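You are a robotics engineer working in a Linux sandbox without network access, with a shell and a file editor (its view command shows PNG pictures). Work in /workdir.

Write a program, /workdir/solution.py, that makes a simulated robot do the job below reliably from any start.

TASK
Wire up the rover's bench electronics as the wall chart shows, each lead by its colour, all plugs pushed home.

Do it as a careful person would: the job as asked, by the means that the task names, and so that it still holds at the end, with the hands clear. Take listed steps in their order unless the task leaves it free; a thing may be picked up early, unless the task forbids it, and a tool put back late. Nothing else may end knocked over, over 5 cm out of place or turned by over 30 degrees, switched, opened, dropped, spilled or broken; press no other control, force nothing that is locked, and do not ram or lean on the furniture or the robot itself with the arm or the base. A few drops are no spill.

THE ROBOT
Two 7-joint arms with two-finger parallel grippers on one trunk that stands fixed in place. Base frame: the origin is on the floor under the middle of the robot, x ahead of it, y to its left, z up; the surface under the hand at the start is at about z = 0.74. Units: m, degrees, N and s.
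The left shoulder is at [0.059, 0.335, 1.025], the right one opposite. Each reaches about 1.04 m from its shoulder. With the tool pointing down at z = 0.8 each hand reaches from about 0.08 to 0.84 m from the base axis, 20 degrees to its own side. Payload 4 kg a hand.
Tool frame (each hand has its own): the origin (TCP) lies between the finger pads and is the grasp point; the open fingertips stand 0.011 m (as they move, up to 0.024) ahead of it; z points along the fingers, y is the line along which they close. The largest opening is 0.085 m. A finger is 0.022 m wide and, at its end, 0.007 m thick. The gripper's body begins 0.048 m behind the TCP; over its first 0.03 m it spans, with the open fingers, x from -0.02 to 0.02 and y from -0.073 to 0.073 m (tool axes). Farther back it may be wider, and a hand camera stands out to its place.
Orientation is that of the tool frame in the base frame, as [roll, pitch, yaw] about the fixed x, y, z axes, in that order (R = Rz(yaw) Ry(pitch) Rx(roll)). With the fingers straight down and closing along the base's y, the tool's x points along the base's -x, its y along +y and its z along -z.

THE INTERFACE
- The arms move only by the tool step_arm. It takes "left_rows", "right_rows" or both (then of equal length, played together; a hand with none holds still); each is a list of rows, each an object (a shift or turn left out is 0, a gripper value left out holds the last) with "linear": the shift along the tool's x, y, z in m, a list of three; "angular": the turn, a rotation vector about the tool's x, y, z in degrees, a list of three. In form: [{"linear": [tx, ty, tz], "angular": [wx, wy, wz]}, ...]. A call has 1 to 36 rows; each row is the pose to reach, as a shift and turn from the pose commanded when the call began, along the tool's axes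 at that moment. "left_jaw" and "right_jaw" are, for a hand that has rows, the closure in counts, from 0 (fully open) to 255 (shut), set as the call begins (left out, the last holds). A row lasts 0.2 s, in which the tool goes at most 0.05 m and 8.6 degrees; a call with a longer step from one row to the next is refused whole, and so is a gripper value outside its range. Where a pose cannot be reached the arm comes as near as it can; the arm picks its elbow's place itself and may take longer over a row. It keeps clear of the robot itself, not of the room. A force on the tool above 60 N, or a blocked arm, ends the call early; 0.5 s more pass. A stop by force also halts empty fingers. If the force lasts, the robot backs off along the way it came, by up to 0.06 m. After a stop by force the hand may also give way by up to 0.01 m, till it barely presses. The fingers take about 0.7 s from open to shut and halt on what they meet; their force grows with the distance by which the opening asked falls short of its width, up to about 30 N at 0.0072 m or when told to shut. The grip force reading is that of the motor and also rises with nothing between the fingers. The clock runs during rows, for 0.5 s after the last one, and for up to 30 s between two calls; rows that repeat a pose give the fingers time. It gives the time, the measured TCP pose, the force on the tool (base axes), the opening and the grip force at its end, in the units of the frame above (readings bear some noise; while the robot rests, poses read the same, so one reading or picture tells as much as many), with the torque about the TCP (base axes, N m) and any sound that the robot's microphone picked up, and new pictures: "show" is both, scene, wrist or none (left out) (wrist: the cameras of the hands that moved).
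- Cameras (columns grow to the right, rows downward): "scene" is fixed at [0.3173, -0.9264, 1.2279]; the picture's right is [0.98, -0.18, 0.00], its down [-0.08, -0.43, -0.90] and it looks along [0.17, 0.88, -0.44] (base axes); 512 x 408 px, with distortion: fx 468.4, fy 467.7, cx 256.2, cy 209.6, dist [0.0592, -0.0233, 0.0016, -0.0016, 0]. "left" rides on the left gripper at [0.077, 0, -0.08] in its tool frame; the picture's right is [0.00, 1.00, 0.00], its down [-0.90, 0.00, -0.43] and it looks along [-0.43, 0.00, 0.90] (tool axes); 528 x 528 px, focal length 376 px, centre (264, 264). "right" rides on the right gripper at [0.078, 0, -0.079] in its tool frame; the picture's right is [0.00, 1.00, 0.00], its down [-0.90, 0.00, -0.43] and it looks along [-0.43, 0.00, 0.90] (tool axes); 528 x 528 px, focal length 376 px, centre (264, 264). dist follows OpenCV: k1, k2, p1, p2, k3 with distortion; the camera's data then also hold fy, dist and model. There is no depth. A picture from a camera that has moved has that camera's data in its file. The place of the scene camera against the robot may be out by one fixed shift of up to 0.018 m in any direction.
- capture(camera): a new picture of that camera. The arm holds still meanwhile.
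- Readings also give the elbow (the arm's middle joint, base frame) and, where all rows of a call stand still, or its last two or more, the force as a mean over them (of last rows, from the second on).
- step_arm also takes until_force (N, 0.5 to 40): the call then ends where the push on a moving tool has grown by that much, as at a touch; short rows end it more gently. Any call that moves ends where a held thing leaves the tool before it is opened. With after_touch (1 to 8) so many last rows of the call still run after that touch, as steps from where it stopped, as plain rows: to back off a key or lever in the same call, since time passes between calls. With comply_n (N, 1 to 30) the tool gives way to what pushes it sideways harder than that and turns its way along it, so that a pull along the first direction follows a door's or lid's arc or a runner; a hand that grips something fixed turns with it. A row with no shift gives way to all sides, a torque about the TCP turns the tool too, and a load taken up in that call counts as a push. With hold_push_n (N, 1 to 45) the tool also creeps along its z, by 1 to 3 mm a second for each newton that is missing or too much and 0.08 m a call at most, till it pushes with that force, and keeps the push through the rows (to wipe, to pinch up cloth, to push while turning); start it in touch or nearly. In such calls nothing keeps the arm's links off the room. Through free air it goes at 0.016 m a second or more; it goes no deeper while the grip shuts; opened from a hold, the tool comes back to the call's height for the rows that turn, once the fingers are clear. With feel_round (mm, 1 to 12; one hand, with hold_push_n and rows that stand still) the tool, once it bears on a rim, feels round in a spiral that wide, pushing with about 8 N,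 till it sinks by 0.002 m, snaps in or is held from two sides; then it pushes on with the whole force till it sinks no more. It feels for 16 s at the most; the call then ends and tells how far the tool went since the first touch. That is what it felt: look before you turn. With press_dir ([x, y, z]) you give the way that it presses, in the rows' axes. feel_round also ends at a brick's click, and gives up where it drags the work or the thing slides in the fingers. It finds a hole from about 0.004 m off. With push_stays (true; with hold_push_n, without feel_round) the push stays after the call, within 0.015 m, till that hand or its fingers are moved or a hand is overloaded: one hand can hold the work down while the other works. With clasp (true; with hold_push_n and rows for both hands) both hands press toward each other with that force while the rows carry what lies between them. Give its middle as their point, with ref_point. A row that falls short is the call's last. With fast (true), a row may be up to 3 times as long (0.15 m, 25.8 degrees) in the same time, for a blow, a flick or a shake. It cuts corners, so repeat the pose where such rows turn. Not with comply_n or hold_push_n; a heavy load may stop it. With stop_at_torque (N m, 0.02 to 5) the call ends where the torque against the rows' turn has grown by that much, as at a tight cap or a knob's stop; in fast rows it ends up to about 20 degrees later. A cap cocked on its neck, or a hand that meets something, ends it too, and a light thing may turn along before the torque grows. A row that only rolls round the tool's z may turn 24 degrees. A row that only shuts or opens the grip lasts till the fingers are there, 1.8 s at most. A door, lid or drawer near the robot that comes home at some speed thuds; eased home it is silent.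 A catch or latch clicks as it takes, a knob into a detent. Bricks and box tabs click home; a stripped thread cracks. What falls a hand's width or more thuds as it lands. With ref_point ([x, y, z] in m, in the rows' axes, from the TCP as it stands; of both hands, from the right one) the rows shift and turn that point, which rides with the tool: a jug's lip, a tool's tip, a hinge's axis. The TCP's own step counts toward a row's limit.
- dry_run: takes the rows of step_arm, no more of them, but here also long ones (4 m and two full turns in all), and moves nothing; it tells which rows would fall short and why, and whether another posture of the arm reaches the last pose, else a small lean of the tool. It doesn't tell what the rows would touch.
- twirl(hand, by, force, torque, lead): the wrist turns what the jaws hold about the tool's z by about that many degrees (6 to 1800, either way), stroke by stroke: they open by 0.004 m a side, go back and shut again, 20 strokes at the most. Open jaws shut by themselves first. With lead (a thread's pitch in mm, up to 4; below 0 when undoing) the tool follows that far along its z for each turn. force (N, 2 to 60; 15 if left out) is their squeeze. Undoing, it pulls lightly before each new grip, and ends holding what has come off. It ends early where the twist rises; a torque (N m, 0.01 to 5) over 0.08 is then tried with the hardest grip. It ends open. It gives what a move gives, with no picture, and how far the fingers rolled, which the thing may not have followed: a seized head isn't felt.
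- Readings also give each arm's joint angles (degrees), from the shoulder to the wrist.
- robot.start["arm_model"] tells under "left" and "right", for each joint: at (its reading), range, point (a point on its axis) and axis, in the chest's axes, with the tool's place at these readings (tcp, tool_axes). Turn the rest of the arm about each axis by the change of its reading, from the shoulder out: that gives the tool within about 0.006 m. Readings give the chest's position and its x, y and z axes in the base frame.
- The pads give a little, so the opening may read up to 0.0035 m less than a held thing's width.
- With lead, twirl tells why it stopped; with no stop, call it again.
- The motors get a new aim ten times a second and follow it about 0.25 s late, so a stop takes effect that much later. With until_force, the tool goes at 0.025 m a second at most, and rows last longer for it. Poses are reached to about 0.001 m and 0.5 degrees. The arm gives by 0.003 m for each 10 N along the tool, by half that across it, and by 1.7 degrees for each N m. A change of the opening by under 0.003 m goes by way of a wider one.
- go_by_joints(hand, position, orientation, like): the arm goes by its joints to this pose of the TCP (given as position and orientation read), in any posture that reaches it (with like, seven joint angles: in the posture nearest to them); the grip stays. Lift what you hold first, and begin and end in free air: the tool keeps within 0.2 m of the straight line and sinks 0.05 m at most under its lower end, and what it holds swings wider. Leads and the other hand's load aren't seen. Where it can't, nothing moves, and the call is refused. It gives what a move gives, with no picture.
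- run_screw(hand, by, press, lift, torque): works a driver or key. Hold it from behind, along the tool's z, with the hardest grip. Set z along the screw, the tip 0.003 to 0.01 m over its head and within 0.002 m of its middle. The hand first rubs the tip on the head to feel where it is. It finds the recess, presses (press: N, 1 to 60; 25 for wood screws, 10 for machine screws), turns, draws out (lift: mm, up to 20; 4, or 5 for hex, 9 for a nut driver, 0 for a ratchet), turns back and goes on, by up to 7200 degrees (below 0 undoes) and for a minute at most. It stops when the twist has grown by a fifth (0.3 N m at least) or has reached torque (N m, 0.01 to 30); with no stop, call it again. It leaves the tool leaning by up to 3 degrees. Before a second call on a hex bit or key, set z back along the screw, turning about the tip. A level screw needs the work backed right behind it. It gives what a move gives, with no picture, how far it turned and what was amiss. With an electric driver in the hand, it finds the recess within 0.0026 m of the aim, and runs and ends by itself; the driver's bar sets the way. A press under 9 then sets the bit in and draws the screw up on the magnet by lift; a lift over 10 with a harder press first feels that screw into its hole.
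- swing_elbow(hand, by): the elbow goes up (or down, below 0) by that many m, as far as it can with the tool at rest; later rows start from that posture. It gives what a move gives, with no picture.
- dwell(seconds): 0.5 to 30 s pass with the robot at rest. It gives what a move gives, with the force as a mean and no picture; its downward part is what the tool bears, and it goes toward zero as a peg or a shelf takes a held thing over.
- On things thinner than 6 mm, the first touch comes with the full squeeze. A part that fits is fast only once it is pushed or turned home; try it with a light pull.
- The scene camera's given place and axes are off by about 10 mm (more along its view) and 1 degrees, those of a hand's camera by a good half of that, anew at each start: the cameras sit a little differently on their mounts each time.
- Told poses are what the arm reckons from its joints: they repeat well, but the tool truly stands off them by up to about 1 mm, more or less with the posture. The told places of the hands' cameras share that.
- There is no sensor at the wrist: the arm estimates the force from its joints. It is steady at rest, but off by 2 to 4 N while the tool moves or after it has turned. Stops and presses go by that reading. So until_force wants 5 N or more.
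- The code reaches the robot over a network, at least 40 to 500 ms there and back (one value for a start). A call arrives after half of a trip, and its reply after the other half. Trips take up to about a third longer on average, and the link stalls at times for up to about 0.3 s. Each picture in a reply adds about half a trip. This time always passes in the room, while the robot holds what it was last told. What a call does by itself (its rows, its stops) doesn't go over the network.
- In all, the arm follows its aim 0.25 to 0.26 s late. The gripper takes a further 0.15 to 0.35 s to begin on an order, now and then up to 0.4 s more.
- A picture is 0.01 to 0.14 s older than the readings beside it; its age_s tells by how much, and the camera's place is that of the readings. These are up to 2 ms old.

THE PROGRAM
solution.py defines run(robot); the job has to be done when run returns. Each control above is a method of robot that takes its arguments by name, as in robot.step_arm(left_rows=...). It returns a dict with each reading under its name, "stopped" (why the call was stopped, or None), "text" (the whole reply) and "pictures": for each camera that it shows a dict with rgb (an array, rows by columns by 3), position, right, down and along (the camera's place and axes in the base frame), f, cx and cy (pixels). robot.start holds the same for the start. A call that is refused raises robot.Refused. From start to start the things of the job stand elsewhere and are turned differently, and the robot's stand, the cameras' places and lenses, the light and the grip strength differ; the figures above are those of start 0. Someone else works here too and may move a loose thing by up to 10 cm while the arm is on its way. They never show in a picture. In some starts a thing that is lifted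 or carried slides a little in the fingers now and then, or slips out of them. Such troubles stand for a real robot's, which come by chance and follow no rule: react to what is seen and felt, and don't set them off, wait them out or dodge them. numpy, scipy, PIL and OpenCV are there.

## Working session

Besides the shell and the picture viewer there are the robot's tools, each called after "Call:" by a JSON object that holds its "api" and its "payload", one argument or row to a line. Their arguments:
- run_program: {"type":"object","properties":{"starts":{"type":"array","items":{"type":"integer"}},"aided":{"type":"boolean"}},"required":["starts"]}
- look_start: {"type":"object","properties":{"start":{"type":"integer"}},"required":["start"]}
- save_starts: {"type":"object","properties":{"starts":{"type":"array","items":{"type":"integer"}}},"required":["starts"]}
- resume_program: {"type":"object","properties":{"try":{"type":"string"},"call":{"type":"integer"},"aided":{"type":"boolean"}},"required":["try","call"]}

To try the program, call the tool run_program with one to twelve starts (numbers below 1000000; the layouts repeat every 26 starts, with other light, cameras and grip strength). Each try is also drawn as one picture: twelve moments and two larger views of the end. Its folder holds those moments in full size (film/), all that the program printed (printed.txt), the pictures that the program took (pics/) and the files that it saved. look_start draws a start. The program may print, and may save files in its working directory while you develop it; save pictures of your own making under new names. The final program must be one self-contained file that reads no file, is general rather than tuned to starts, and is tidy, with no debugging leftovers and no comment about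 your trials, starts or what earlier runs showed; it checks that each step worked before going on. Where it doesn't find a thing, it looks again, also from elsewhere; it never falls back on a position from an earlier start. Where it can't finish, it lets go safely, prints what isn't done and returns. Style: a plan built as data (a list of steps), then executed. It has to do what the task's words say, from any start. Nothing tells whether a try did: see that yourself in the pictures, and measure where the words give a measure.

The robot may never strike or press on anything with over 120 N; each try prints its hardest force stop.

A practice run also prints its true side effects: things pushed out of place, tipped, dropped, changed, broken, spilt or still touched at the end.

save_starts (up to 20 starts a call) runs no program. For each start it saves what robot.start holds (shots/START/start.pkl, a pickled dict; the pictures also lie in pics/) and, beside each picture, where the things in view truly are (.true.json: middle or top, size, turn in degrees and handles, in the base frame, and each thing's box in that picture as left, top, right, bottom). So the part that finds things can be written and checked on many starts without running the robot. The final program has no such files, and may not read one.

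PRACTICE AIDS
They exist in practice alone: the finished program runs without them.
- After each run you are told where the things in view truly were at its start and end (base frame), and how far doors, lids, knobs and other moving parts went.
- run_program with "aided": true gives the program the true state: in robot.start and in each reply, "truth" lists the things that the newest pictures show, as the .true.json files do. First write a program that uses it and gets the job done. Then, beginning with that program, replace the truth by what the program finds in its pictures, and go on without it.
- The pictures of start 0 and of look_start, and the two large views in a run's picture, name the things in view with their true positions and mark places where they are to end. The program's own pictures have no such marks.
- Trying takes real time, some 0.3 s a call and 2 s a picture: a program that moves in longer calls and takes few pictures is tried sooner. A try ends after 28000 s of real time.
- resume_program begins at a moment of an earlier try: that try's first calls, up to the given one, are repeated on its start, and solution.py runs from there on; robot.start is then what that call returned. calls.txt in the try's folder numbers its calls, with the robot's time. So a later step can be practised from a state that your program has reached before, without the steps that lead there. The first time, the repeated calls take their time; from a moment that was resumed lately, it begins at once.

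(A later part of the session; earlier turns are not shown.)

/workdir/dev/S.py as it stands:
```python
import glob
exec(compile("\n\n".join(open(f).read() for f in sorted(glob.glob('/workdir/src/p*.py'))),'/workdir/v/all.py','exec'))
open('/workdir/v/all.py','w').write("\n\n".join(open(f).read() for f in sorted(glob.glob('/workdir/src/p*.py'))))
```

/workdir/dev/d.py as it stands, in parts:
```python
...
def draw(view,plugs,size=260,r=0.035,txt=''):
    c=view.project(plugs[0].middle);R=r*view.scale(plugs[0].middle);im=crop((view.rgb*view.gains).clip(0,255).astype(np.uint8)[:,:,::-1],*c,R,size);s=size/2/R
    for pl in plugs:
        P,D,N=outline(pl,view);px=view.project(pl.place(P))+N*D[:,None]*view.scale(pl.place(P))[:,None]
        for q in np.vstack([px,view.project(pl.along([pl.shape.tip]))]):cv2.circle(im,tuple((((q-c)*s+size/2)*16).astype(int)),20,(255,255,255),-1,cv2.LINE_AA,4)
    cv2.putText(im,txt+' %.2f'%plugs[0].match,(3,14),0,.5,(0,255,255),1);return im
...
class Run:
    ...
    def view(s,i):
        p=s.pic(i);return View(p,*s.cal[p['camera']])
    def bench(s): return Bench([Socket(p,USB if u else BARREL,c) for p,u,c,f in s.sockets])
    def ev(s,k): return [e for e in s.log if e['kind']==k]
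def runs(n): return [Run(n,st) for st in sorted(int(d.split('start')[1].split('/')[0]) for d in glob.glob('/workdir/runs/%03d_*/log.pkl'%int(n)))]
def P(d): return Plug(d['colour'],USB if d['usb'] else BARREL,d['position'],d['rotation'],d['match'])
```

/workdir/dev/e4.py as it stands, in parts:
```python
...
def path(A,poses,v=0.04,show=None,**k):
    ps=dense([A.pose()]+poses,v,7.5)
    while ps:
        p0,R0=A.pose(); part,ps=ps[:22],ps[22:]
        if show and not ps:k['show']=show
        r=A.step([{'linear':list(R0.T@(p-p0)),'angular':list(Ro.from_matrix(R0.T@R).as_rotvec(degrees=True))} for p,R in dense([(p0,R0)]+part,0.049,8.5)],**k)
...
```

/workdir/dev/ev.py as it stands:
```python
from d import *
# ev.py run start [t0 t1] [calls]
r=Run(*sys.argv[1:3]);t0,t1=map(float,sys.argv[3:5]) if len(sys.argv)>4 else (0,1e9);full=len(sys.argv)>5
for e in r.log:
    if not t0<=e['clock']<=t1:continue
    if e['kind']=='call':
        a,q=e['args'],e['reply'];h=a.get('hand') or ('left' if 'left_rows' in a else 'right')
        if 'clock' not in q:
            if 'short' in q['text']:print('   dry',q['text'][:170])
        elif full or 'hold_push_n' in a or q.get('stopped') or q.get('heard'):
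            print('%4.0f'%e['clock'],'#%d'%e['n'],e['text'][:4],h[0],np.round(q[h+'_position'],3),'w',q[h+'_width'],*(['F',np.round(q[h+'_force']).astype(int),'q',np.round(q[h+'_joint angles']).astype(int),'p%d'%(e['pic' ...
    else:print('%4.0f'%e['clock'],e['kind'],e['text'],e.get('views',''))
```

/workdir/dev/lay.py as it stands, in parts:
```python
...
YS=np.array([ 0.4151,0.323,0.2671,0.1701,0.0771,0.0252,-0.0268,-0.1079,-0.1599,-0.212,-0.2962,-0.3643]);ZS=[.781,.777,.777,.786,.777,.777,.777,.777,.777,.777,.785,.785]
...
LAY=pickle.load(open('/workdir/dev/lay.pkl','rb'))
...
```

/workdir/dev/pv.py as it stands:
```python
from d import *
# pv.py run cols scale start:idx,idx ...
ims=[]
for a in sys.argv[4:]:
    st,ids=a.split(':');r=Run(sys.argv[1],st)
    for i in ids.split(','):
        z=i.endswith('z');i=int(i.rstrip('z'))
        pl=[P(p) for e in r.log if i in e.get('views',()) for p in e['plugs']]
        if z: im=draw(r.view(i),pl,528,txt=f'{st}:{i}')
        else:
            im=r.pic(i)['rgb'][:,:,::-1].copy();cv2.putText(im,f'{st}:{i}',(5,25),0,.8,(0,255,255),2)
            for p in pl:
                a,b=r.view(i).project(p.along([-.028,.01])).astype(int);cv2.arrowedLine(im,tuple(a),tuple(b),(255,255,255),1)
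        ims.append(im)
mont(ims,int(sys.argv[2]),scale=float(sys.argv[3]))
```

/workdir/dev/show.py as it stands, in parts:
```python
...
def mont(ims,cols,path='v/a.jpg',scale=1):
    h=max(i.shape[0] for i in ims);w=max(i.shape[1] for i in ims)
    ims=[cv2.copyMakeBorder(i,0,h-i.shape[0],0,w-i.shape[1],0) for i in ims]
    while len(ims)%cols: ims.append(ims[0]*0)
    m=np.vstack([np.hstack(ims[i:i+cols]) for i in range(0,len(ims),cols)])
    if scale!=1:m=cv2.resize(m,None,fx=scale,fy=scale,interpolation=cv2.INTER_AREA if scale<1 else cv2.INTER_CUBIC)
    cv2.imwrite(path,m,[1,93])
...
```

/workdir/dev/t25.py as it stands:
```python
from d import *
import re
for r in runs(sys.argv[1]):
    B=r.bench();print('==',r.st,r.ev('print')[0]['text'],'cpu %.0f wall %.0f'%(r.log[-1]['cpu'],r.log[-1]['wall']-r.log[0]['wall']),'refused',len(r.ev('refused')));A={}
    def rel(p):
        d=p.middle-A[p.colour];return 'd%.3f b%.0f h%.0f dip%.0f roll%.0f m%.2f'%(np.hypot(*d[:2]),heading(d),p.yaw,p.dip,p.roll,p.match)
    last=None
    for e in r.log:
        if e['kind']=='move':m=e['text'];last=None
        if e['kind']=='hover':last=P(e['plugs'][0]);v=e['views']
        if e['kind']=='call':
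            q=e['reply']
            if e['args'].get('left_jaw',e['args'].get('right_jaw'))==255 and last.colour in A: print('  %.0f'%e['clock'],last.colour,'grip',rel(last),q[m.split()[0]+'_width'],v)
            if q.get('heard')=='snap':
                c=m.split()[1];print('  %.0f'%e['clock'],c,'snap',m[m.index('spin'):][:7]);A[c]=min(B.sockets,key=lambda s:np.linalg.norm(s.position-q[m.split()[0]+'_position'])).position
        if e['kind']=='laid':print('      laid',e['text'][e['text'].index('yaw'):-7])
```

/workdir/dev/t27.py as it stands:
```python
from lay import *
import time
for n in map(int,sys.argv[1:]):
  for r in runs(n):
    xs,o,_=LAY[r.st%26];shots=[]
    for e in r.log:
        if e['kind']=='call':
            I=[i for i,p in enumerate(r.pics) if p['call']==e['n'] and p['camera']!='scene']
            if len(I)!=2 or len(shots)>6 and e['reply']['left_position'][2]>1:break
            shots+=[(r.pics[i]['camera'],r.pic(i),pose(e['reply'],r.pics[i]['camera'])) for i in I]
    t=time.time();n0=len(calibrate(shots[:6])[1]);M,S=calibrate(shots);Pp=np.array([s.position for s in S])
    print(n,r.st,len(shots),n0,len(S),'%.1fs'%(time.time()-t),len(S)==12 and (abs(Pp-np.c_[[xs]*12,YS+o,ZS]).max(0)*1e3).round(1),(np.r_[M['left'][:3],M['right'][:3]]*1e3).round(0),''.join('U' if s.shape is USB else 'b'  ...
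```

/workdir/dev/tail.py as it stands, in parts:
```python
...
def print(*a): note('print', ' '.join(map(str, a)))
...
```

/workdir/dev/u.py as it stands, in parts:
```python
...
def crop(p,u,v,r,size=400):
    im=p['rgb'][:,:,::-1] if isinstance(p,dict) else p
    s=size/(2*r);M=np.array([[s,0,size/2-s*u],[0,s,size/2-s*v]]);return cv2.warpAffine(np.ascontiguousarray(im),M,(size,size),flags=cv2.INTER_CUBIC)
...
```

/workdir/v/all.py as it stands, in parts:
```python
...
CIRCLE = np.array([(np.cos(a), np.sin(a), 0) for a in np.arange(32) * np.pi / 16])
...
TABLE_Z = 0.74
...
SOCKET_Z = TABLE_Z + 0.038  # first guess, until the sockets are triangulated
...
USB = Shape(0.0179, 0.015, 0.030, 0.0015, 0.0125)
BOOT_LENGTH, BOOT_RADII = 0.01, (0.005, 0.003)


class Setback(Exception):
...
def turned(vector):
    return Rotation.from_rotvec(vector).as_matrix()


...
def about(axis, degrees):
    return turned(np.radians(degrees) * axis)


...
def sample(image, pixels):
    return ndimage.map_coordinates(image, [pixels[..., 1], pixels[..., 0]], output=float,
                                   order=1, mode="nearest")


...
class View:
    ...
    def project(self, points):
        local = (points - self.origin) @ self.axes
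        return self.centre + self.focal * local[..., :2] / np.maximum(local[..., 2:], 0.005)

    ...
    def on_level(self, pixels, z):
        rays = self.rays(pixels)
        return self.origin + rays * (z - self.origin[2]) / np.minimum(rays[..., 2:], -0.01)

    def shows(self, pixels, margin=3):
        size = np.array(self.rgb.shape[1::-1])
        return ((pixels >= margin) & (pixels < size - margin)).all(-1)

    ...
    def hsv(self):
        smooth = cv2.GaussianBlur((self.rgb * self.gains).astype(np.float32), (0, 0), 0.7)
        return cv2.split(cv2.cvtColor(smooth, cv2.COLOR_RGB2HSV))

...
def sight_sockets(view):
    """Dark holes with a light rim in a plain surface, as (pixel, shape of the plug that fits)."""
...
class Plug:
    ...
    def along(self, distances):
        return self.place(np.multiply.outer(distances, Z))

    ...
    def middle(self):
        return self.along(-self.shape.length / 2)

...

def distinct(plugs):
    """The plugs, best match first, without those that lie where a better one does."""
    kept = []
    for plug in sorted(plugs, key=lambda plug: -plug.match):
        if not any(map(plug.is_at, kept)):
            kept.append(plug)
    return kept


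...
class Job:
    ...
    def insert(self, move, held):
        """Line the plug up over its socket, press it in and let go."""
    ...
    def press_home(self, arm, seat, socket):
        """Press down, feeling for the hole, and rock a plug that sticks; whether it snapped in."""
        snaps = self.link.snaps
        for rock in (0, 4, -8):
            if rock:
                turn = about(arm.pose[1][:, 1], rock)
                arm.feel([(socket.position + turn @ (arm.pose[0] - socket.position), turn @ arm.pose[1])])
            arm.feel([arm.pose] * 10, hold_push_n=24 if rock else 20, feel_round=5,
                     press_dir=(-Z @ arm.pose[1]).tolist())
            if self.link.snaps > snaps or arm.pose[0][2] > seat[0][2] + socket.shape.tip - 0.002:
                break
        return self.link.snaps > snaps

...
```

```bash
cd /workdir; cat > dev/t32.py <<'E'
from d import *
import re
SH=[('stopped in row \d+ \(\w+ hand\): the held thing left.*','SLIP'),('DROPPED at (\d+) of (\d+)\+(\d+)',r'D\1/\2+\3'),('no \w+ plug can be gripped.*','NOGRIP'),('no loose \w+ plug in sight','UNSEEN'),('.*not properly between.*','WIDTH'),('.*not where it was','MOVED'),('something is in the way.*','BLOCK'),('.*did not go home','NOHOME'),('.*awkwardly','AWK'),('.*would fall short','DRY'),('.*fell short','SHORT')]
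for r in runs(sys.argv[1]):
    print('\n==',r.st,'%.0f'%r.log[-1]['clock'],end='');c=None
    for e in r.log:
        t=None
        if e['kind']=='move':k=e['text'].split()[1]
        if e['kind']=='print':
            t=e['text'].split(': ',1)[-1];k=(re.findall('of the (\w+) lead',e['text']) or ['-'])[0]
            for a,b in SH:t=re.sub(a,b,t)
            t=t[-300:]+('@%.0f'%e['clock'] if not re.match('D\d',t) else '')
        if e['kind']=='laid':t='lay'
        if e['kind']=='call' and e['reply'].get('heard') not in(None,'thud'):t=e['reply']['heard'];t='OK' if t=='snap' and 'feel_round' in e['args'] else t+'@%.0f'%e['clock']
        if t:
            if k!=c:print('\n ' if len(sys.argv)>2 else ' |',k[0],end=' ');c=k
            print(t,end=' ')
E
./py -W ignore dev/t32.py 17 1
```

```text
== 37 1109
  p D34/29+6 lay OK D15/13+6 lay OK 
  r D27/29+6 OK SHORT@366 SHORT@383 BLOCK@401 
  o D14/25+6 BLOCK@445 BLOCK@464 BLOCK@482 BLOCK@499 BLOCK@517 
  b D24/27+6 lay OK BLOCK@691 NOGRIP@698 NOGRIP@704 
  y D23/29+6 BLOCK@809 lay OK D6/9+6 OK 
  g D31/27+6 lay OK D12/13+6 OK 
  - plugs not home: orange, red, orange, blue.@1109 
== 38 1148
  y D24/29+6 OK the fingers missed the yellow plug@167 pop@188 lay D19/25+6 OK 
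  p D35/29+6 lay OK D10/13+6 lay OK 
  r D14/29+6 OK D8/11+6 OK 
  o D27/29+6 OK D20/15+6 lay MOVED@766 OK 
  b D21/31+6 OK lay lay D12/13+6 OK 
  g D20/29+6 OK NOGRIP@1137 NOGRIP@1142 NOGRIP@1148 
  - plugs not home: green.@1148 
== 39 1062
  y D35/31+6 lay OK D13/13+6 OK 
  p D13/21+6 OK NOGRIP@333 NOGRIP@340 NOGRIP@346 
  r D15/29+6 OK NOGRIP@468 NOGRIP@474 NOGRIP@480 
  o D29/27+6 OK D12/13+6 NOGRIP@638 NOGRIP@644 
  b D30/31+6 OK D7/11+6 WIDTH@799 lay OK 
  g D33/29+6 lay OK D16/13+6 NOGRIP@1056 NOGRIP@1062 
  - plugs not home: purple, orange, red, green.@1062 
== 40 1580
  y D16/31+6 OK D7/13+6 OK 
  p D23/31+6 OK MOVED@299 D7/13+6 OK 
  r D25/27+6 OK pop@466 UNSEEN@556 D15/15+6 lay OK 
  o D29/29+6 BLOCK@766 BLOCK@802 BLOCK@844 BLOCK@895 BLOCK@946 
  b D20/27+6 WIDTH@1029 BLOCK@1060 OK MOVED@1139 lay D11/15+6 lay OK 
  g D30/31+6 lay NOHOME@1402 lay NOHOME@1456 lay OK D14/13+6 OK 
  - plugs not home: orange, orange.@1580 
== 41 1249
  p D18/33+6 OK D13/15+6 lay OK 
  r D17/27+6 OK D11/15+6 OK 
  o D34/33+6 OK NOGRIP@471 NOGRIP@476 lay D11/13+6 
  b D32/29+6 OK lay lay lay AWK@755 lay lay lay AWK@846 lay D10/18+6 
  y D31/27+6 lay OK D8/15+6 OK 
  g D23/33+6 OK WIDTH@1184 WIDTH@1229 WIDTH@1249 
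  - plugs not home: orange, blue, green.@1249 
== 42 1254
  p D26/29+6 OK NOGRIP@138 NOGRIP@144 NOGRIP@150 
  o D28/27+6 OK D13/11+6 NOHOME@314 lay OK 
  r D17/25+6 OK the left arm finds no way@455 lay D7/11+6 OK 
  y D29/27+6 SHORT@646 lay lay OK D17/13+6 lay OK 
  b D22/27+6 OK lay D15/13+6 lay NOHOME@1073 lay OK 
  g D20/25+6 OK pop@1188 D15/13+6 OK 
  - plugs not home: purple.@1254 
== 45 1077
  p D20/33+6 OK NOGRIP@139 NOGRIP@145 NOGRIP@150 
  o D22/33+6 OK D6/13+6 OK 
  b D30/29+6 OK lay lay D12/13+6 lay OK 
  y D22/31+6 BLOCK@626 OK SHORT@699 SHORT@719 SHORT@738 
  r D14/27+6 OK NOGRIP@853 NOGRIP@858 NOGRIP@865 
  g D24/27+6 lay OK lay D10/13+6 OK 
  - plugs not home: purple, red, yellow.@1077 
== 46 991
  y D23/31+6 OK UNSEEN@197 NOGRIP@204 NOGRIP@210 
  p D23/29+6 OK D8/13+6 OK 
  r D15/31+6 OK D12/11+6 OK 
  o D30/29+6 OK D6/13+6 OK 
  b D13/27+6 OK BLOCK@778 lay D18/13+6 OK 
  g D17/27+6 OK NOGRIP@979 NOGRIP@985 NOGRIP@991 
  - plugs not home: yellow, green.@991 
```

```bash
cd /workdir && cat > dev/at.py <<'E'
from d import *
# at.py run cols scale start:clock[,clock] ... : the last picture before that time, zoomed on the last fit
ims=[];RAD=float(sys.argv[3])
for a in sys.argv[4:]:
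    st,ts=a.split(':');r=Run(sys.argv[1],st);B=r.bench()
    for t in map(float,ts.split(',')):
        e=[e for e in r.log if e['clock']<=t+.6 and e.get('plugs')][-1];pl=list(map(P,e['plugs']));i=e['views'][-1]
        ims.append(draw(r.view(i),pl,300,RAD,txt=f'{st}@{t:.0f}:{i}'));print(st,t,e['kind'],e['text'],'dx %.3f'%(pl[0].middle[0]-B.x))
mont(ims,int(sys.argv[2]))
E
./py dev/at.py 17 4 0.11 37:698 38:1137 39:333,468,638,1056 41:471 42:138 45:139,853 46:204,979
```

```text
37 698.0 found blue [ 0.567 -0.109  0.751] yaw 112 dip 0 roll 67 m 0.97 dx -0.067
38 1137.0 found green [ 0.669 -0.257  0.771] yaw -63 dip -86 roll 69 m 0.83 dx -0.015
39 333.0 found purple [0.626 0.297 0.752] yaw 129 dip 20 roll -2 m 0.98 dx -0.058
39 468.0 found red [0.639 0.015 0.757] yaw 48 dip 35 roll 1 m 0.97 dx -0.046
39 638.0 found orange [0.632 0.122 0.759] yaw 160 dip 44 roll 27 m 0.94 dx -0.053
39 1056.0 found green [ 0.68  -0.294  0.784] yaw 157 dip -0 roll -46 m 0.83 dx -0.005
41 471.0 found orange [0.575 0.125 0.748] yaw 75 dip 0 roll -0 m 0.96 dx -0.059
42 138.0 found purple [0.592 0.358 0.758] yaw -156 dip 37 roll -3 m 0.94 dx -0.042
45 139.0 found purple [0.68  0.292 0.762] yaw -130 dip 55 roll -27 m 0.99 dx -0.054
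45 853.0 found red [0.676 0.017 0.748] yaw 99 dip 0 roll -0 m 0.93 dx -0.058
46 204.0 found yellow [ 0.713 -0.116  0.748] yaw 25 dip -0 roll -0 m 0.86 dx -0.021
46 979.0 found green [ 0.685 -0.313  0.756] yaw -89 dip 22 roll -85 m 0.94 dx -0.050
```

View /workdir/v/a.jpg

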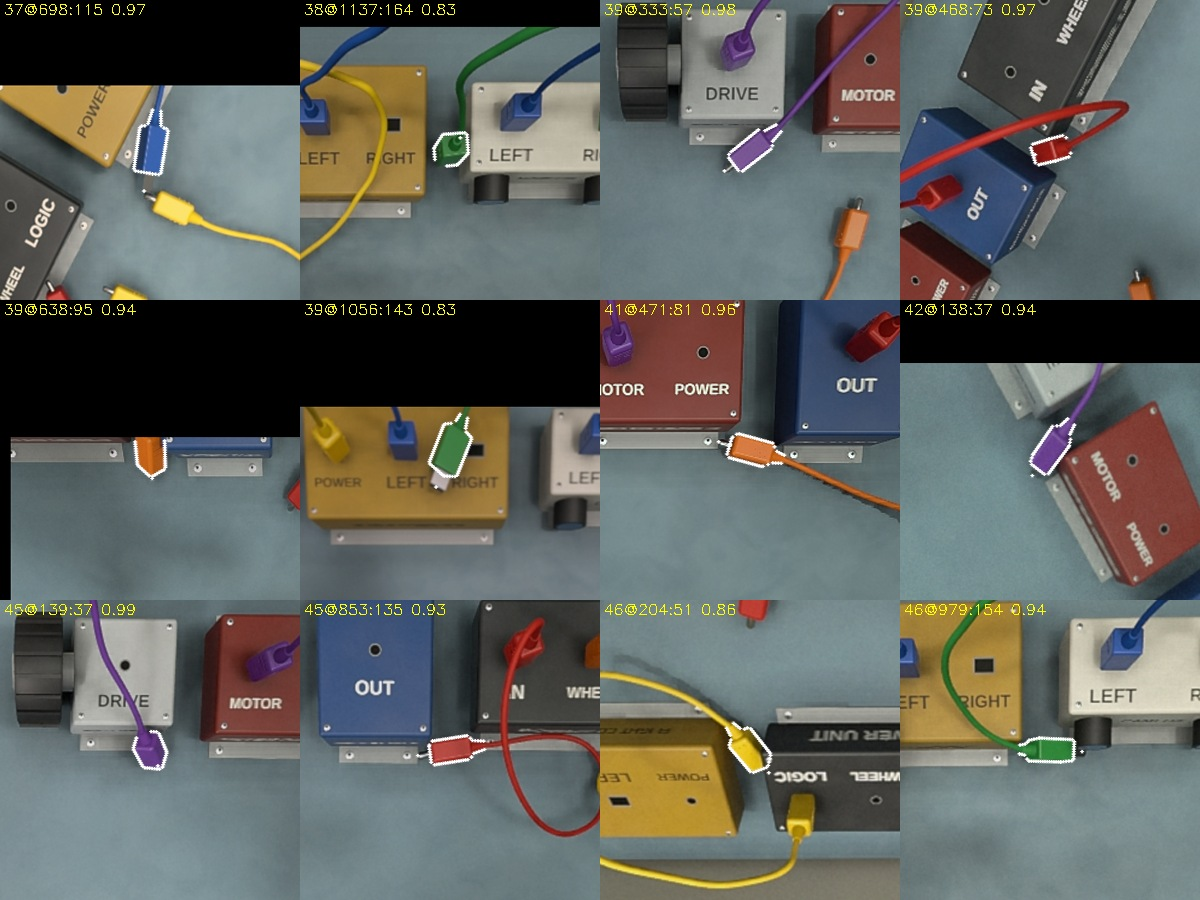

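```bash
cd /workdir && ./py dev/at.py 17 4 0.08 37:366,401,464,691,809 40:766,802,1060 45:626,699 46:778 41:1184; f(){ ./py dev/ev.py 17 $@ 1 | cut -c1-200 | sed -E 's/ q \[[^]]*\]//; s/the force on the tool changed by as muc/FORCE/' | grep -v go_b; echo; }; f 37 358 367; f 37 458 464; f 40 796 802; f 45 690 699; f 41 1180 1250 | grep -E "print|move|w 0.0[01]|w 0.02"
```

```text
37 366.0 hover red [0.572 0.03  0.75 ] yaw -69 dip -4 roll 4 m 0.92 cable False dx -0.062
37 401.0 hover red [0.572 0.03  0.75 ] yaw -70 dip -2 roll 6 m 0.96 cable False dx -0.062
37 464.0 hover orange [0.527 0.149 0.748] yaw -105 dip -0 roll 0 m 0.91 cable False dx -0.108
37 691.0 hover blue [ 0.567 -0.109  0.751] yaw 112 dip -0 roll 69 m 0.94 cable True dx -0.067
37 809.0 hover yellow [ 0.541 -0.084  0.748] yaw -91 dip -0 roll -0 m 0.67 cable False dx -0.093
40 766.0 hover orange [0.533 0.017 0.748] yaw -154 dip 0 roll 0 m 0.88 cable True dx -0.152
40 802.0 hover orange [0.533 0.018 0.748] yaw -152 dip -0 roll 0 m 0.79 cable True dx -0.152
40 1060.0 hover blue [ 0.606 -0.292  0.755] yaw 107 dip 18 roll -36 m 0.97 cable False dx -0.079
45 626.0 hover yellow [ 0.614 -0.225  0.748] yaw -59 dip 0 roll -0 m 0.94 cable False dx -0.120
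45 699.0 hover yellow [ 0.663 -0.207  0.752] yaw -105 dip 2 roll -21 m 0.91 cable False dx -0.071
46 778.0 hover blue [ 0.66  -0.237  0.755] yaw 108 dip 14 roll 90 m 0.91 cable False dx -0.075
41 1184.0 hover green [ 0.553 -0.412  0.758] yaw -179 dip 32 roll -40 m 0.98 cable False dx -0.081
 360 #149 step l [0.562 0.056 0.875] w 0.0317 F [-4 -2 -2] p62  
 362 #150 step l [0.563 0.056 0.81 ] w 0.0317 F [-4 -2 -2] p63  
 364 hover red [0.572 0.03  0.75 ] yaw -69 dip -4 roll 4 m 0.92 cable False [63]
 364 #152 step l [0.563 0.057 0.793] w 0.0317 F [-8  0 11] p63  
 366 #153 step l [0.563 0.058 0.793] w 0.0323 F [-9  3 22] p63  
 366 print plug in end 2 of the red lead: the left hand fell short 
 366 #154 step l [0.564 0.058 0.793] w 0.0333 F [-7  3 22] p63  

 459 #210 step l [0.528 0.158 0.812] w 0.0323 F [ 0  0 -1] p83  
 461 hover orange [0.527 0.149 0.748] yaw -105 dip -0 roll 0 m 0.91 cable False [83]
 461 #212 step l [0.53  0.157 0.788] w 0.0323 F [ 0  0 -1] p83  
 462 #213 step l [0.53  0.158 0.776] w 0.0323 F [-1  1  4] p83  FORCE 
 464 print plug in end 1 of the orange lead: something is in the way beside the orange plug 
 464 #214 step l [0.53  0.158 0.776] w 0.0323 F [0 1 4] p83  

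 796 #325 step l [0.54  0.022 0.812] w 0.0316 F [ 0  1 -1] p120  
 798 hover orange [0.533 0.018 0.748] yaw -152 dip -0 roll 0 m 0.79 cable True [120]
 798 #327 step l [0.541 0.021 0.791] w 0.0316 F [1 1 0] p120  
 800 #328 step l [0.541 0.021 0.779] w 0.0316 F [-1  0  1] p120  FORCE 

 693 #311 step r [ 0.665 -0.199  0.877] w 0.024 F [-6  4 -4] p114  
 695 #312 step r [ 0.665 -0.199  0.812] w 0.024 F [-8  5 -4] p115  
 697 hover yellow [ 0.663 -0.207  0.752] yaw -105 dip 2 roll -21 m 0.91 cable False [115]
 697 #314 step r [ 0.666 -0.2    0.795] w 0.024 F [-11   3   7] p115  
 698 #315 step r [ 0.668 -0.2    0.795] w 0.0248 F [-10   2  16] p115  

1183 #530 step r [ 0.556 -0.416  0.775] w 0.0216 F [0 0 0] p173  
1184 print plug in end 2 of the green lead: the green plug is not properly between the fingers 
1184 #531 step r [ 0.556 -0.416  0.775] w 0.0272 F [0 1 0] p173  
1186 #532 step r [ 0.555 -0.424  1.   ] w 0.0272 F [1 1 0] p173  
1189 #533 step r [ 0.528 -0.441  1.01 ] w 0.0272 F [1 0 0] p173  
1195 move right green [ 0.552 -0.412  0.759] yaw -180 dip 34 roll -37 m 0.99 -> Socket [ 0.634 -0.464  0.786] slant 30 yaw 0 spin 1 open 0.032 flip 0 back 0.005 by swing_to 
1227 #545 step r [ 0.554 -0.417  0.776] w 0.0216 F [0 1 1] p177  
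1229 print plug in end 2 of the green lead: the green plug is not properly between the fingers 
1229 #546 step r [ 0.554 -0.417  0.776] w 0.0272 F [0 1 0] p177  
1230 #547 step r [ 0.553 -0.424  1.   ] w 0.0272 F [ 0  0 -1] p177  
1232 #548 step r [ 0.545 -0.391  1.01 ] w 0.0272 F [ 0  0 -1] p177  
1237 move right green [ 0.552 -0.413  0.758] yaw -179 dip 34 roll -35 m 0.99 -> Socket [ 0.634 -0.464  0.786] slant 30 yaw 0 spin 1 open 0.032 flip 0 back 0.005 by swing_to 
1248 #557 step r [ 0.555 -0.417  0.776] w 0.0216 F [2 1 0] p181  
1249 print plug in end 2 of the green lead: the green plug is not properly between the fingers 
1249 print Not done: plugs not home: orange, blue, green. 
```

```bash
cd /workdir && ./py dev/at.py 17 4 0.08 37:366,401,464,691,809 40:766,802,1060 45:626,699 46:778 41:1184 >/dev/null; sed -i 's/rm -f v\/a.jpg; //' py
```

```text
(no output)
```

View /workdir/v/a.jpg

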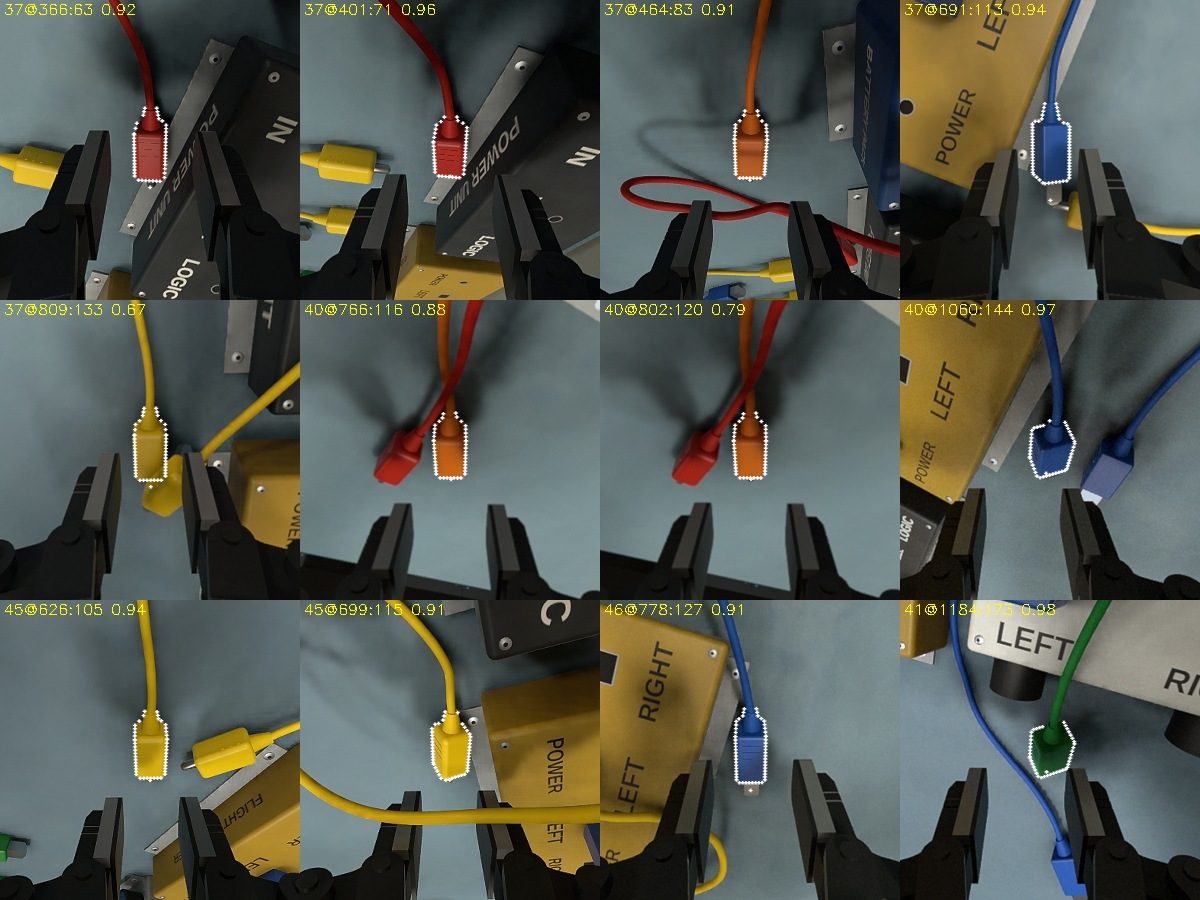

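```bash
cd /workdir && f(){ ./py dev/ev.py 17 $@ | cut -c1-190 | sed -E 's/ q \[[^]]*\]//; s/the force on the tool changed by as muc/FORCE/' | grep -v go_b; echo; }; f 38 150 189 ; f 40 425 467 1; f 42 1165 1189 1 | tail -8; ./py dev/t25.py 17 | sed -n '/== 41/,/== 42/p' | grep -A1 blue | grep -v '^--'; f 40 1335 1403;  f 42 260 315; f 42 1010 1074
```

```text
 151 found yellow [ 0.627 -0.068  0.755] yaw 39 dip 34 roll -1 m 0.94 [36, 37]
 151 move right yellow [ 0.627 -0.068  0.755] yaw 39 dip 34 roll -1 m 0.94 -> Plug [ 0.465 -0.008  0.753] slant 20 yaw 0 spin 0 open 0.032 flip 0 back 0.032 by _dropping 
 162 hover yellow [ 0.627 -0.068  0.755] yaw 38 dip 33 roll 1 m 0.87 cable False [39]
 167 print plug in end 2 of the yellow lead: the fingers missed the yellow plug 
 176 found yellow [ 0.629 -0.065  0.756] yaw 29 dip -7 roll -3 m 0.88 [40, 41]
 176 move right yellow [ 0.629 -0.065  0.756] yaw 29 dip -7 roll -3 m 0.88 -> Plug [ 0.465 -0.008  0.753] slant 0 yaw 0 spin 0 open 0.032 flip 0 back 0.032 by _dropping 
 183 hover yellow [ 0.631 -0.065  0.748] yaw 28 dip -0 roll -0 m 0.86 cable False [43]
 188 #77 step r [ 0.506 -0.022  0.82 ] w 0.0088  pop

 434 #185 step l [ 0.553 -0.07   0.878] w 0.0316 F [1 2 1] p75  
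 437 #186 step l [ 0.554 -0.069  0.812] w 0.0316 F [2 1 1] p76  
 438 hover red [ 0.549 -0.077  0.748] yaw -121 dip -0 roll -0 m 0.94 cable False [76]
 438 #188 step l [ 0.553 -0.07   0.787] w 0.0316 F [1 3 0] p76  
 440 #189 step l [ 0.554 -0.07   0.767] w 0.0316 F [-2 -1  1] p76  
 442 #190 step l [ 0.554 -0.07   0.768] w 0.016 F [-1 -1  1] p76  
 444 #191 step l [0.617 0.06  0.866] w 0.016 F [-2 -2 -1] p76  
 452 #192 step l [0.622 0.072 0.869] w 0.016 F [-2 -3 -1] p76  
 453 held shift [ 1.1  0.4 -0.3] turn [ 0.   0.4 -0.2] m 0.74 [77]
 453 #194 step l [0.668 0.034 0.822] w 0.016 F [-2 -1 -1] p78  
 456 held shift [-0.1  0.1 -0.2] turn [ 0.  -2.   0.1] m 0.71 [78]
 456 #195 step l [0.668 0.034 0.821] w 0.016 F [-2 -1 -1] p78  
 457 #196 step l [0.667 0.034 0.806] w 0.016 F [-1  0  1] p78  it sank and bears again, or is held fro snap [-0.0005, 0.0006, -0.0065]
 461 #197 step l [0.667 0.034 0.806] w 0.03 F [-3  0  0] p78  
 463 #198 step l [0.599 0.093 1.   ] w 0.03 F [-1 -3 -2] p78  

1178 held shift [ 1.2 -1.  -0.2] turn [-0.   0.7  1.4] m 0.75 [171]
1178 #532 step r [ 0.619 -0.212  0.815] w 0.0184 F [-2  0 -1] p172  
1180 held shift [-0.1  0.   0.1] turn [ 0.  -0.5  0. ] m 0.84 [172]
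1180 #533 step r [ 0.618 -0.214  0.817] w 0.0184 F [-1  0  0] p172  
1181 #534 step r [ 0.618 -0.211  0.797] w 0.018 F [1 1 0] p172  it sank and bears again, or is held fro snap [-0.0006, 0.0025, -0.0132]
1187 #535 step r [ 0.618 -0.211  0.797] w 0.03 F [ 0  2 -1] p172  
1188 #536 step r [ 0.528 -0.212  1.   ] w 0.03 F [0 0 0] p172  pop

  649 blue snap spin 1 
  682 blue grip d0.138 b153 h168 dip1 roll-90 m0.88 0.0148 [107]
      laid yaw -140 dip -0 roll -55
  710 blue grip d0.262 b-159 h-151 dip-1 roll-90 m0.94 0.0148 [111]
      laid yaw -140 dip -0 roll -55
  738 blue grip d0.262 b-159 h-152 dip-1 roll-90 m0.94 0.0152 [115]
      laid yaw -140 dip -0 roll -55
  772 blue grip d0.262 b-158 h-152 dip1 roll61 m0.98 0.0212 [121]
      laid yaw -140 dip -0 roll -55
  800 blue grip d0.263 b-160 h-151 dip-0 roll-90 m0.95 0.0148 [125]
      laid yaw -140 dip -0 roll -55
  830 blue grip d0.263 b-159 h-152 dip-0 roll-90 m0.97 0.0152 [129]
      laid yaw 180 dip 0 roll 55
  867 blue grip d0.257 b169 h175 dip1 roll-90 m0.95 0.0152 [135]
      laid yaw -140 dip -0 roll -55
  903 blue grip d0.253 b-155 h-145 dip-0 roll0 m0.93 0.018 [139]
  910 blue grip d0.253 b-155 h-145 dip-0 roll0 m0.93 0.0 [139]
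      laid yaw -19 dip -0 roll 0
1341 hover green [ 0.633 -0.566  0.756] yaw -93 dip 26 roll -87 m 0.93 cable False [179]
1358 laid green [ 0.475 -0.444  0.753] yaw -47 dip -0 roll -55 m 0.92 
1363 found green [ 0.577 -0.528  0.747] yaw -86 dip -0 roll -0 m 0.96; green [ 0.44  -0.487  0.748] yaw -110 dip -0 roll 0 m 0.93 [180, 181]
1363 move right green [ 0.577 -0.528  0.747] yaw -86 dip -0 roll -0 m 0.96 -> Socket [ 0.694 -0.517  0.776] slant 20 yaw 0 spin 1 open 0.032 flip 0 back 0.005 by _dropping 
1370 hover green [ 0.577 -0.529  0.747] yaw -87 dip 0 roll 0 m 0.95 cable False [183]
1380 held shift [ 0.4 -0.1 -0.1] turn [-0.   0.2 -0.3] m 0.88 [184]
1383 held shift [ 0.3 -0.1 -0.1] turn [ 0.  -0.4 -0. ] m 0.83 [185]
1386 #564 step r [ 0.685 -0.509  0.819] w 0.0181   [0.0089, 0.0097, -0.0019]
1402 print plug in end 1 of the green lead: the green plug did not go home 

 266 hover orange [0.558 0.116 0.753] yaw 176 dip 1 roll 33 m 0.93 cable False [61]
 274 held shift [0. 0. 0.] turn [0. 0. 0.] m -1.00 [62]
 276 held shift [0. 0. 0.] turn [0. 0. 0.] m -1.00 [63]
 277 #128 step l [0.622 0.024 0.8  ] w 0.0159   [0.0038, -0.0006, -0.0023]
 295 #130 step l [0.623 0.027 0.805] w 0.0159   [0.0032, 0.0041, 0.0012]
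 314 print plug in end 2 of the orange lead: the orange plug did not go home 

1020 laid blue [ 0.374 -0.413  0.753] yaw -140 dip -0 roll -55 m 0.85 
1025 found blue [ 0.418 -0.39   0.751] yaw -123 dip 10 roll -8 m 0.90 [151, 152]
1025 move right blue [ 0.418 -0.39   0.751] yaw -123 dip 10 roll -8 m 0.90 -> Socket [ 0.634 -0.16   0.777] slant 20 yaw 0 spin 1 open 0.032 flip 0 back 0.005 by swing_to 
1043 hover blue [ 0.416 -0.391  0.754] yaw -123 dip 12 roll 0 m 0.89 cable False [154]
1051 held shift [ 1.4 -0.5 -0.1] turn [0.  0.  0.8] m 0.80 [155]
1053 held shift [ 0.5 -0.2  0.2] turn [ 0.  -0.5  0.2] m 0.83 [156]
1054 #476 step r [ 0.616 -0.167  0.816] w 0.018   [-0.0002, -0.0063, -0.0017]
1073 print plug in end 2 of the blue lead: the blue plug did not go home 
```

```bash
cd /workdir && ./py dev/t27.py 17 16 | cut -c1-60; cat > dev/t26.py <<'E'
from lay import *
for a in sys.argv[1:]:
    n,st=map(int,a.split(':'));r=Run(n,st);xs,o,_=LAY[st%26]
    for i in [i for i,p in enumerate(r.pics) if p['camera']!='scene'][:16]:
        v=r.view(i);F=[v.on_level(uv,SOCKET_Z) for uv,_ in sight_sockets(v)]
        vis=[v.shows(v.project(np.array([xs,y+o,.78])),20) for y in YS]
        got=[any(abs(f[1]-y-o)<.015 and abs(f[0]-xs)<.02 for f in F) for y in YS]
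        print('%2d'%i,r.pics[i]['camera'][0],''.join('#' if g else '-' if s else ' ' for g,s in zip(got,vis)),len(F)-sum(got),(v.origin-[xs,o,0]).round(2))
E
./py dev/t26.py 17:40; ./py dev/ev.py 17 40 463 467 1 | cut -c1-150; ./py dev/pv.py 17 4 0.6 42:61,62,63,156,171,172 40:77,78,79
```

```text
17 37 16 11 12 2.5s [1.3 0.6 0.4] [-1.  2. 11.  0.  2.  4.] 
17 38 16 11 12 2.3s [0.7 0.5 0.8] [-10.   2.  -6.  -0.  -3. 
17 39 16 9 12 2.2s [1.  1.  0.6] [-3. -2. -1. -1. -1. -4.] b
17 40 16 8 12 2.3s [10.3  3.   8.8] [ 3. -5. -2. -3. -6. -4.
17 41 16 11 12 2.9s [0.5 0.5 0.9] [ 1.  2. 13. -3. -6. -6.] 
17 42 16 11 12 3.4s [0.9 0.9 1.3] [-2. -2. 16. -3. -0.  1.] 
17 45 16 11 12 2.5s [0.9 0.4 0.9] [ 2. -3. -7. -3.  4.  1.] 
17 46 16 9 12 3.5s [0.7 0.8 1.6] [ 1. -3. -3. -1. -6.  2.] b
16 27 16 11 12 3.2s [1.  0.7 0.8] [ 1.  6. -7. -4.  3. -1.] 
16 28 16 9 12 2.5s [0.9 1.2 0.6] [ -3.   3. -11.   5.  -4.  
16 29 16 12 12 3.9s [1.5 0.9 1.7] [-3. -3. -4.  2. -1. 18.] 
16 30 16 8 12 3.6s [0.6 1.  1.6] [ -1.  -1. -10.   6.   4.  
16 31 16 12 12 2.9s [0.9 0.4 1.1] [ 1.  1. 12. -3. -0.  1.] 
16 32 16 11 12 3.3s [0.8 0.8 0.9] [  0.  -2. -13.   1.  -5. 
16 33 16 9 12 3.2s [0.9 0.2 1.3] [ 5.  3.  1. -0. -1.  3.] b
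16 34 16 8 12 3.0s [0.5 0.7 0.9] [ 6. -2.  9.  3. -1. -4.] b
16 35 16 9 12 2.8s [0.8 0.6 0.8] [-2.  1.  2. -6. -1.  8.] b
16 36 16 10 12 3.5s [0.8 0.9 1.7] [-5.  0. -0.  2. -1.  4.] 
 1 r     #-#####- 0 [-0.29 -0.18  1.1 ]
 2 l -#-#--       0 [-0.33  0.29  1.15]
 3 r      #--#### 0 [-0.33 -0.24  1.14]
 4 l -###---      0 [-0.33  0.24  1.14]
 5 r  ####--#--#  0 [-0.33  0.01  1.14]
 6 l ---          0 [-0.33  0.49  1.14]
 7 r    ####      0 [-0.16  0.05  0.96]
 8 l ##           0 [-0.16  0.44  0.96]
 9 r     ######   0 [-0.16 -0.07  0.96]
10 l ###          0 [-0.16  0.32  0.96]
11 r       #####  0 [-0.16 -0.18  0.96]
12 l  ####        0 [-0.16  0.21  0.96]
13 r         #### 0 [-0.16 -0.29  0.96]
14 l    ####      0 [-0.16  0.09  0.96]
15 r           #- 0 [-0.16 -0.41  0.96]
16 l     #####    0 [-0.16 -0.02  0.96]
 466 #199 go_b l [0.406 0.176 1.336] w 0.0304 F [ 0 -1  0] q [ -23  -22    1  112  106  -72 -107] p78  pop
```

View /workdir/v/a.jpg

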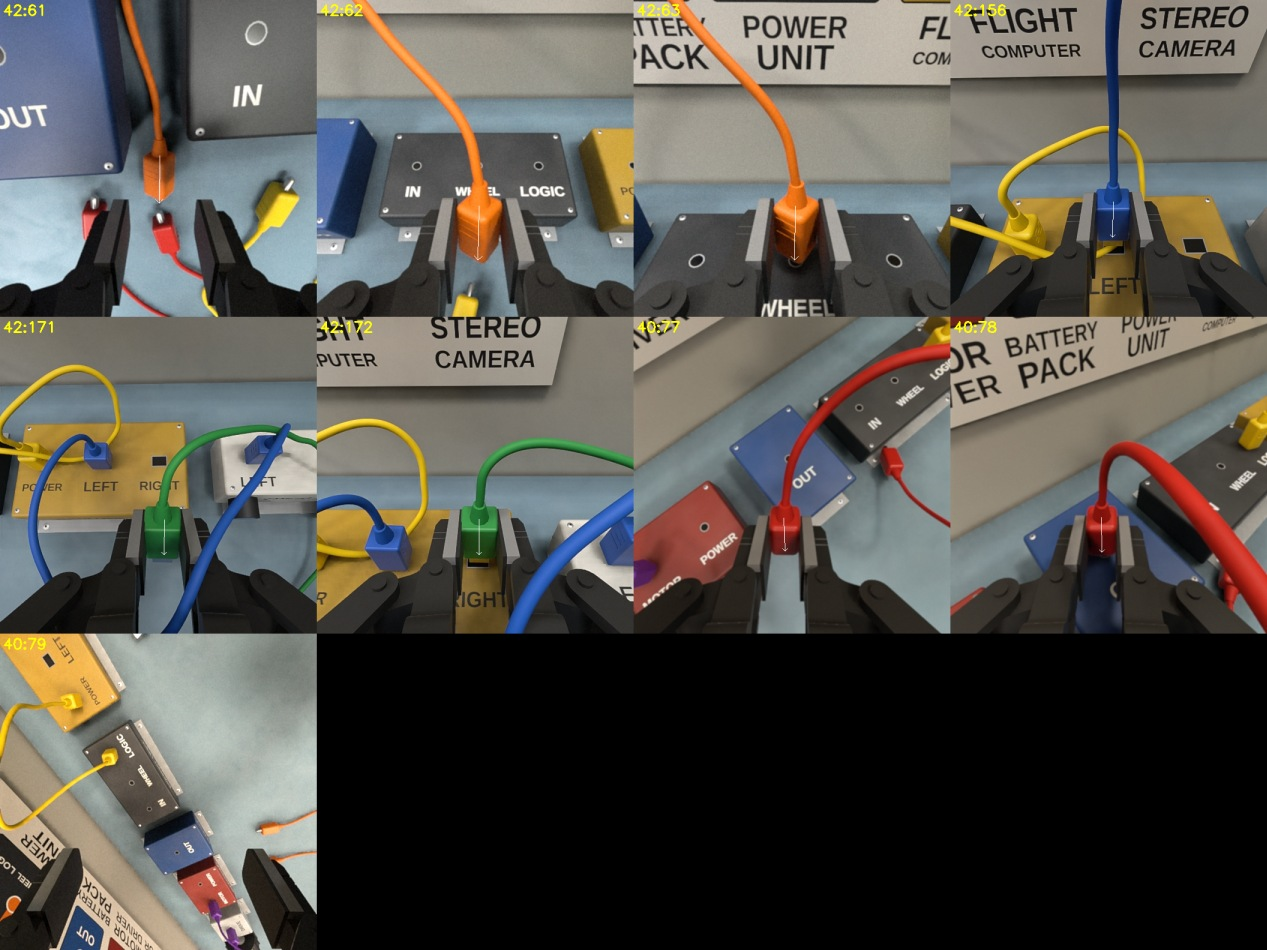

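```bash
cd /workdir && cat > /tmp/e.py <<'E'
import sys; sys.path.insert(0,'dev'); from sub import sub
sub(0,'BOOT_LENGTH, BOOT_RADII = 0.01, (0.005, 0.003)\n','BOOT_LENGTH, BOOT_RADII = 0.01, (0.005, 0.003)\nCABLE_LENGTH, CABLE_STEP = 0.3, 0.008\n')
sub(2,'def distinct(plugs):','''def trace_cable(plug, views, ignored):
    """Points along the plug's cable, as far as the views show it, found by a beam search."""
    bends = np.vstack([np.zeros(3)] + [bend * CIRCLE[::4] for bend in (0.12, 0.26, 0.45)])
    evidence = []
    for view in views:
        mask = view.mask(plug.colour)
        off = ndimage.distance_transform_edt(~mask) - ndimage.distance_transform_edt(mask)
        nearness = 1 / (1 + ((off + 2).clip(0) / 4) ** 2)
        evidence.append(np.where(ignored(view) | (view.hsv[2] < 40), 0.5, nearness))
    paths = plug.along([[-plug.shape.length - BOOT_LENGTH]])
    frames, scores = (plug.rotation @ about(X, 180))[None], np.zeros((1, 1))
    for _ in range(round(CABLE_LENGTH / CABLE_STEP)):
        frames = (frames[:, None] @ turned(bends)).reshape(-1, 3, 3)
        parents, turns = np.divmod(np.arange(len(frames)), len(bends))
        ends = paths[parents, -1] + CABLE_STEP * frames[:, :, 2]
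        gains = -(bends[turns] ** 2).sum(1) - 100 * (TABLE_Z - ends[:, 2]).clip(0)
        for view, nearness in zip(views, evidence):
            pixels = view.project(ends)
            gains += np.where(view.shows(pixels), sample(nearness, pixels) - 0.5, 0) / 2
        ranked = np.argsort(-scores.sum(1)[parents] - gains)
        cells = np.round((ends + CABLE_STEP * frames[:, :, 2])[ranked] / 0.003)
        kept = ranked[np.sort(np.unique(cells, axis=0, return_index=True)[1])[:250]]
        paths = np.hstack([paths[parents[kept]], ends[kept, None]])
        frames, scores = frames[kept], np.hstack([scores[parents[kept]], gains[kept, None]])
    return paths[0, :1 + np.argmax(np.cumsum(scores[0] - 0.15))]


def distinct(plugs):''')
E
./py /tmp/e.py; cat > dev/t33.py <<'E'
from d import *
import time
ims=[]
for a in sys.argv[2:]:
    st,ts=a.split(':');r=Run(sys.argv[1],st);B=r.bench()
    for t in map(float,ts.split(',')):
        e=[e for e in r.ev('found') if e['clock']<=t+.6][-1];pl=P(e['plugs'][0]);V=[r.view(i) for i in e['views']]
        t0=time.time();C=trace_cable(pl,V,partial(B.lookalikes,pl.colour));print(st,t,len(V),len(C),'%.1fs'%(time.time()-t0),((C[::3,2]-.74)*1e3).round().astype(int))
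        for v in V[-2:]:
            im=v.rgb[:,:,::-1].copy()
            for q in v.project(C):cv2.circle(im,tuple((q*16).astype(int)),24,(255,255,255),-1,cv2.LINE_AA,4)
            c=v.project(C).mean(0);ims.append(crop(im,*c,170,240))
mont(ims,6)
E
./py dev/t33.py 17 37:698 38:1137 39:333,468,638,1056 41:471 42:138 45:139,853 46:204,979
```

```text
37 698.0 2 39 0.3s [ 11  14  21  34  52  74  97 121 145 169 193 216 240]
38 1137.0 2 2 0.3s [6]
39 333.0 2 38 0.3s [ 21  29  37  42  51  66  88 107 126 146 164 184 202]
39 468.0 2 39 0.3s [ 31  45  61  80 102 125 147 170 194 218 241 265 289]
39 638.0 2 1 0.3s [36]
39 1056.0 4 1 0.5s [44]
41 471.0 2 39 0.3s [  8   6   2   3  18  41  63  84 103 123 143 162 182]
42 138.0 2 39 0.3s [ 32  48  63  78  96 115 134 155 176 196 217 237 258]
45 139.0 2 39 0.3s [ 42  60  77  95 115 137 159 180 202 223 243 263 283]
45 853.0 2 39 0.3s [  8   8   7   6   9  17  25  39  52  62  72  87 109]
46 204.0 2 39 0.3s [  8  10  11  16  34  55  74  93 114 134 155 174 193]
46 979.0 2 39 0.3s [ 25  40  59  79 101 124 145 164 180 196 215 235 254]
```

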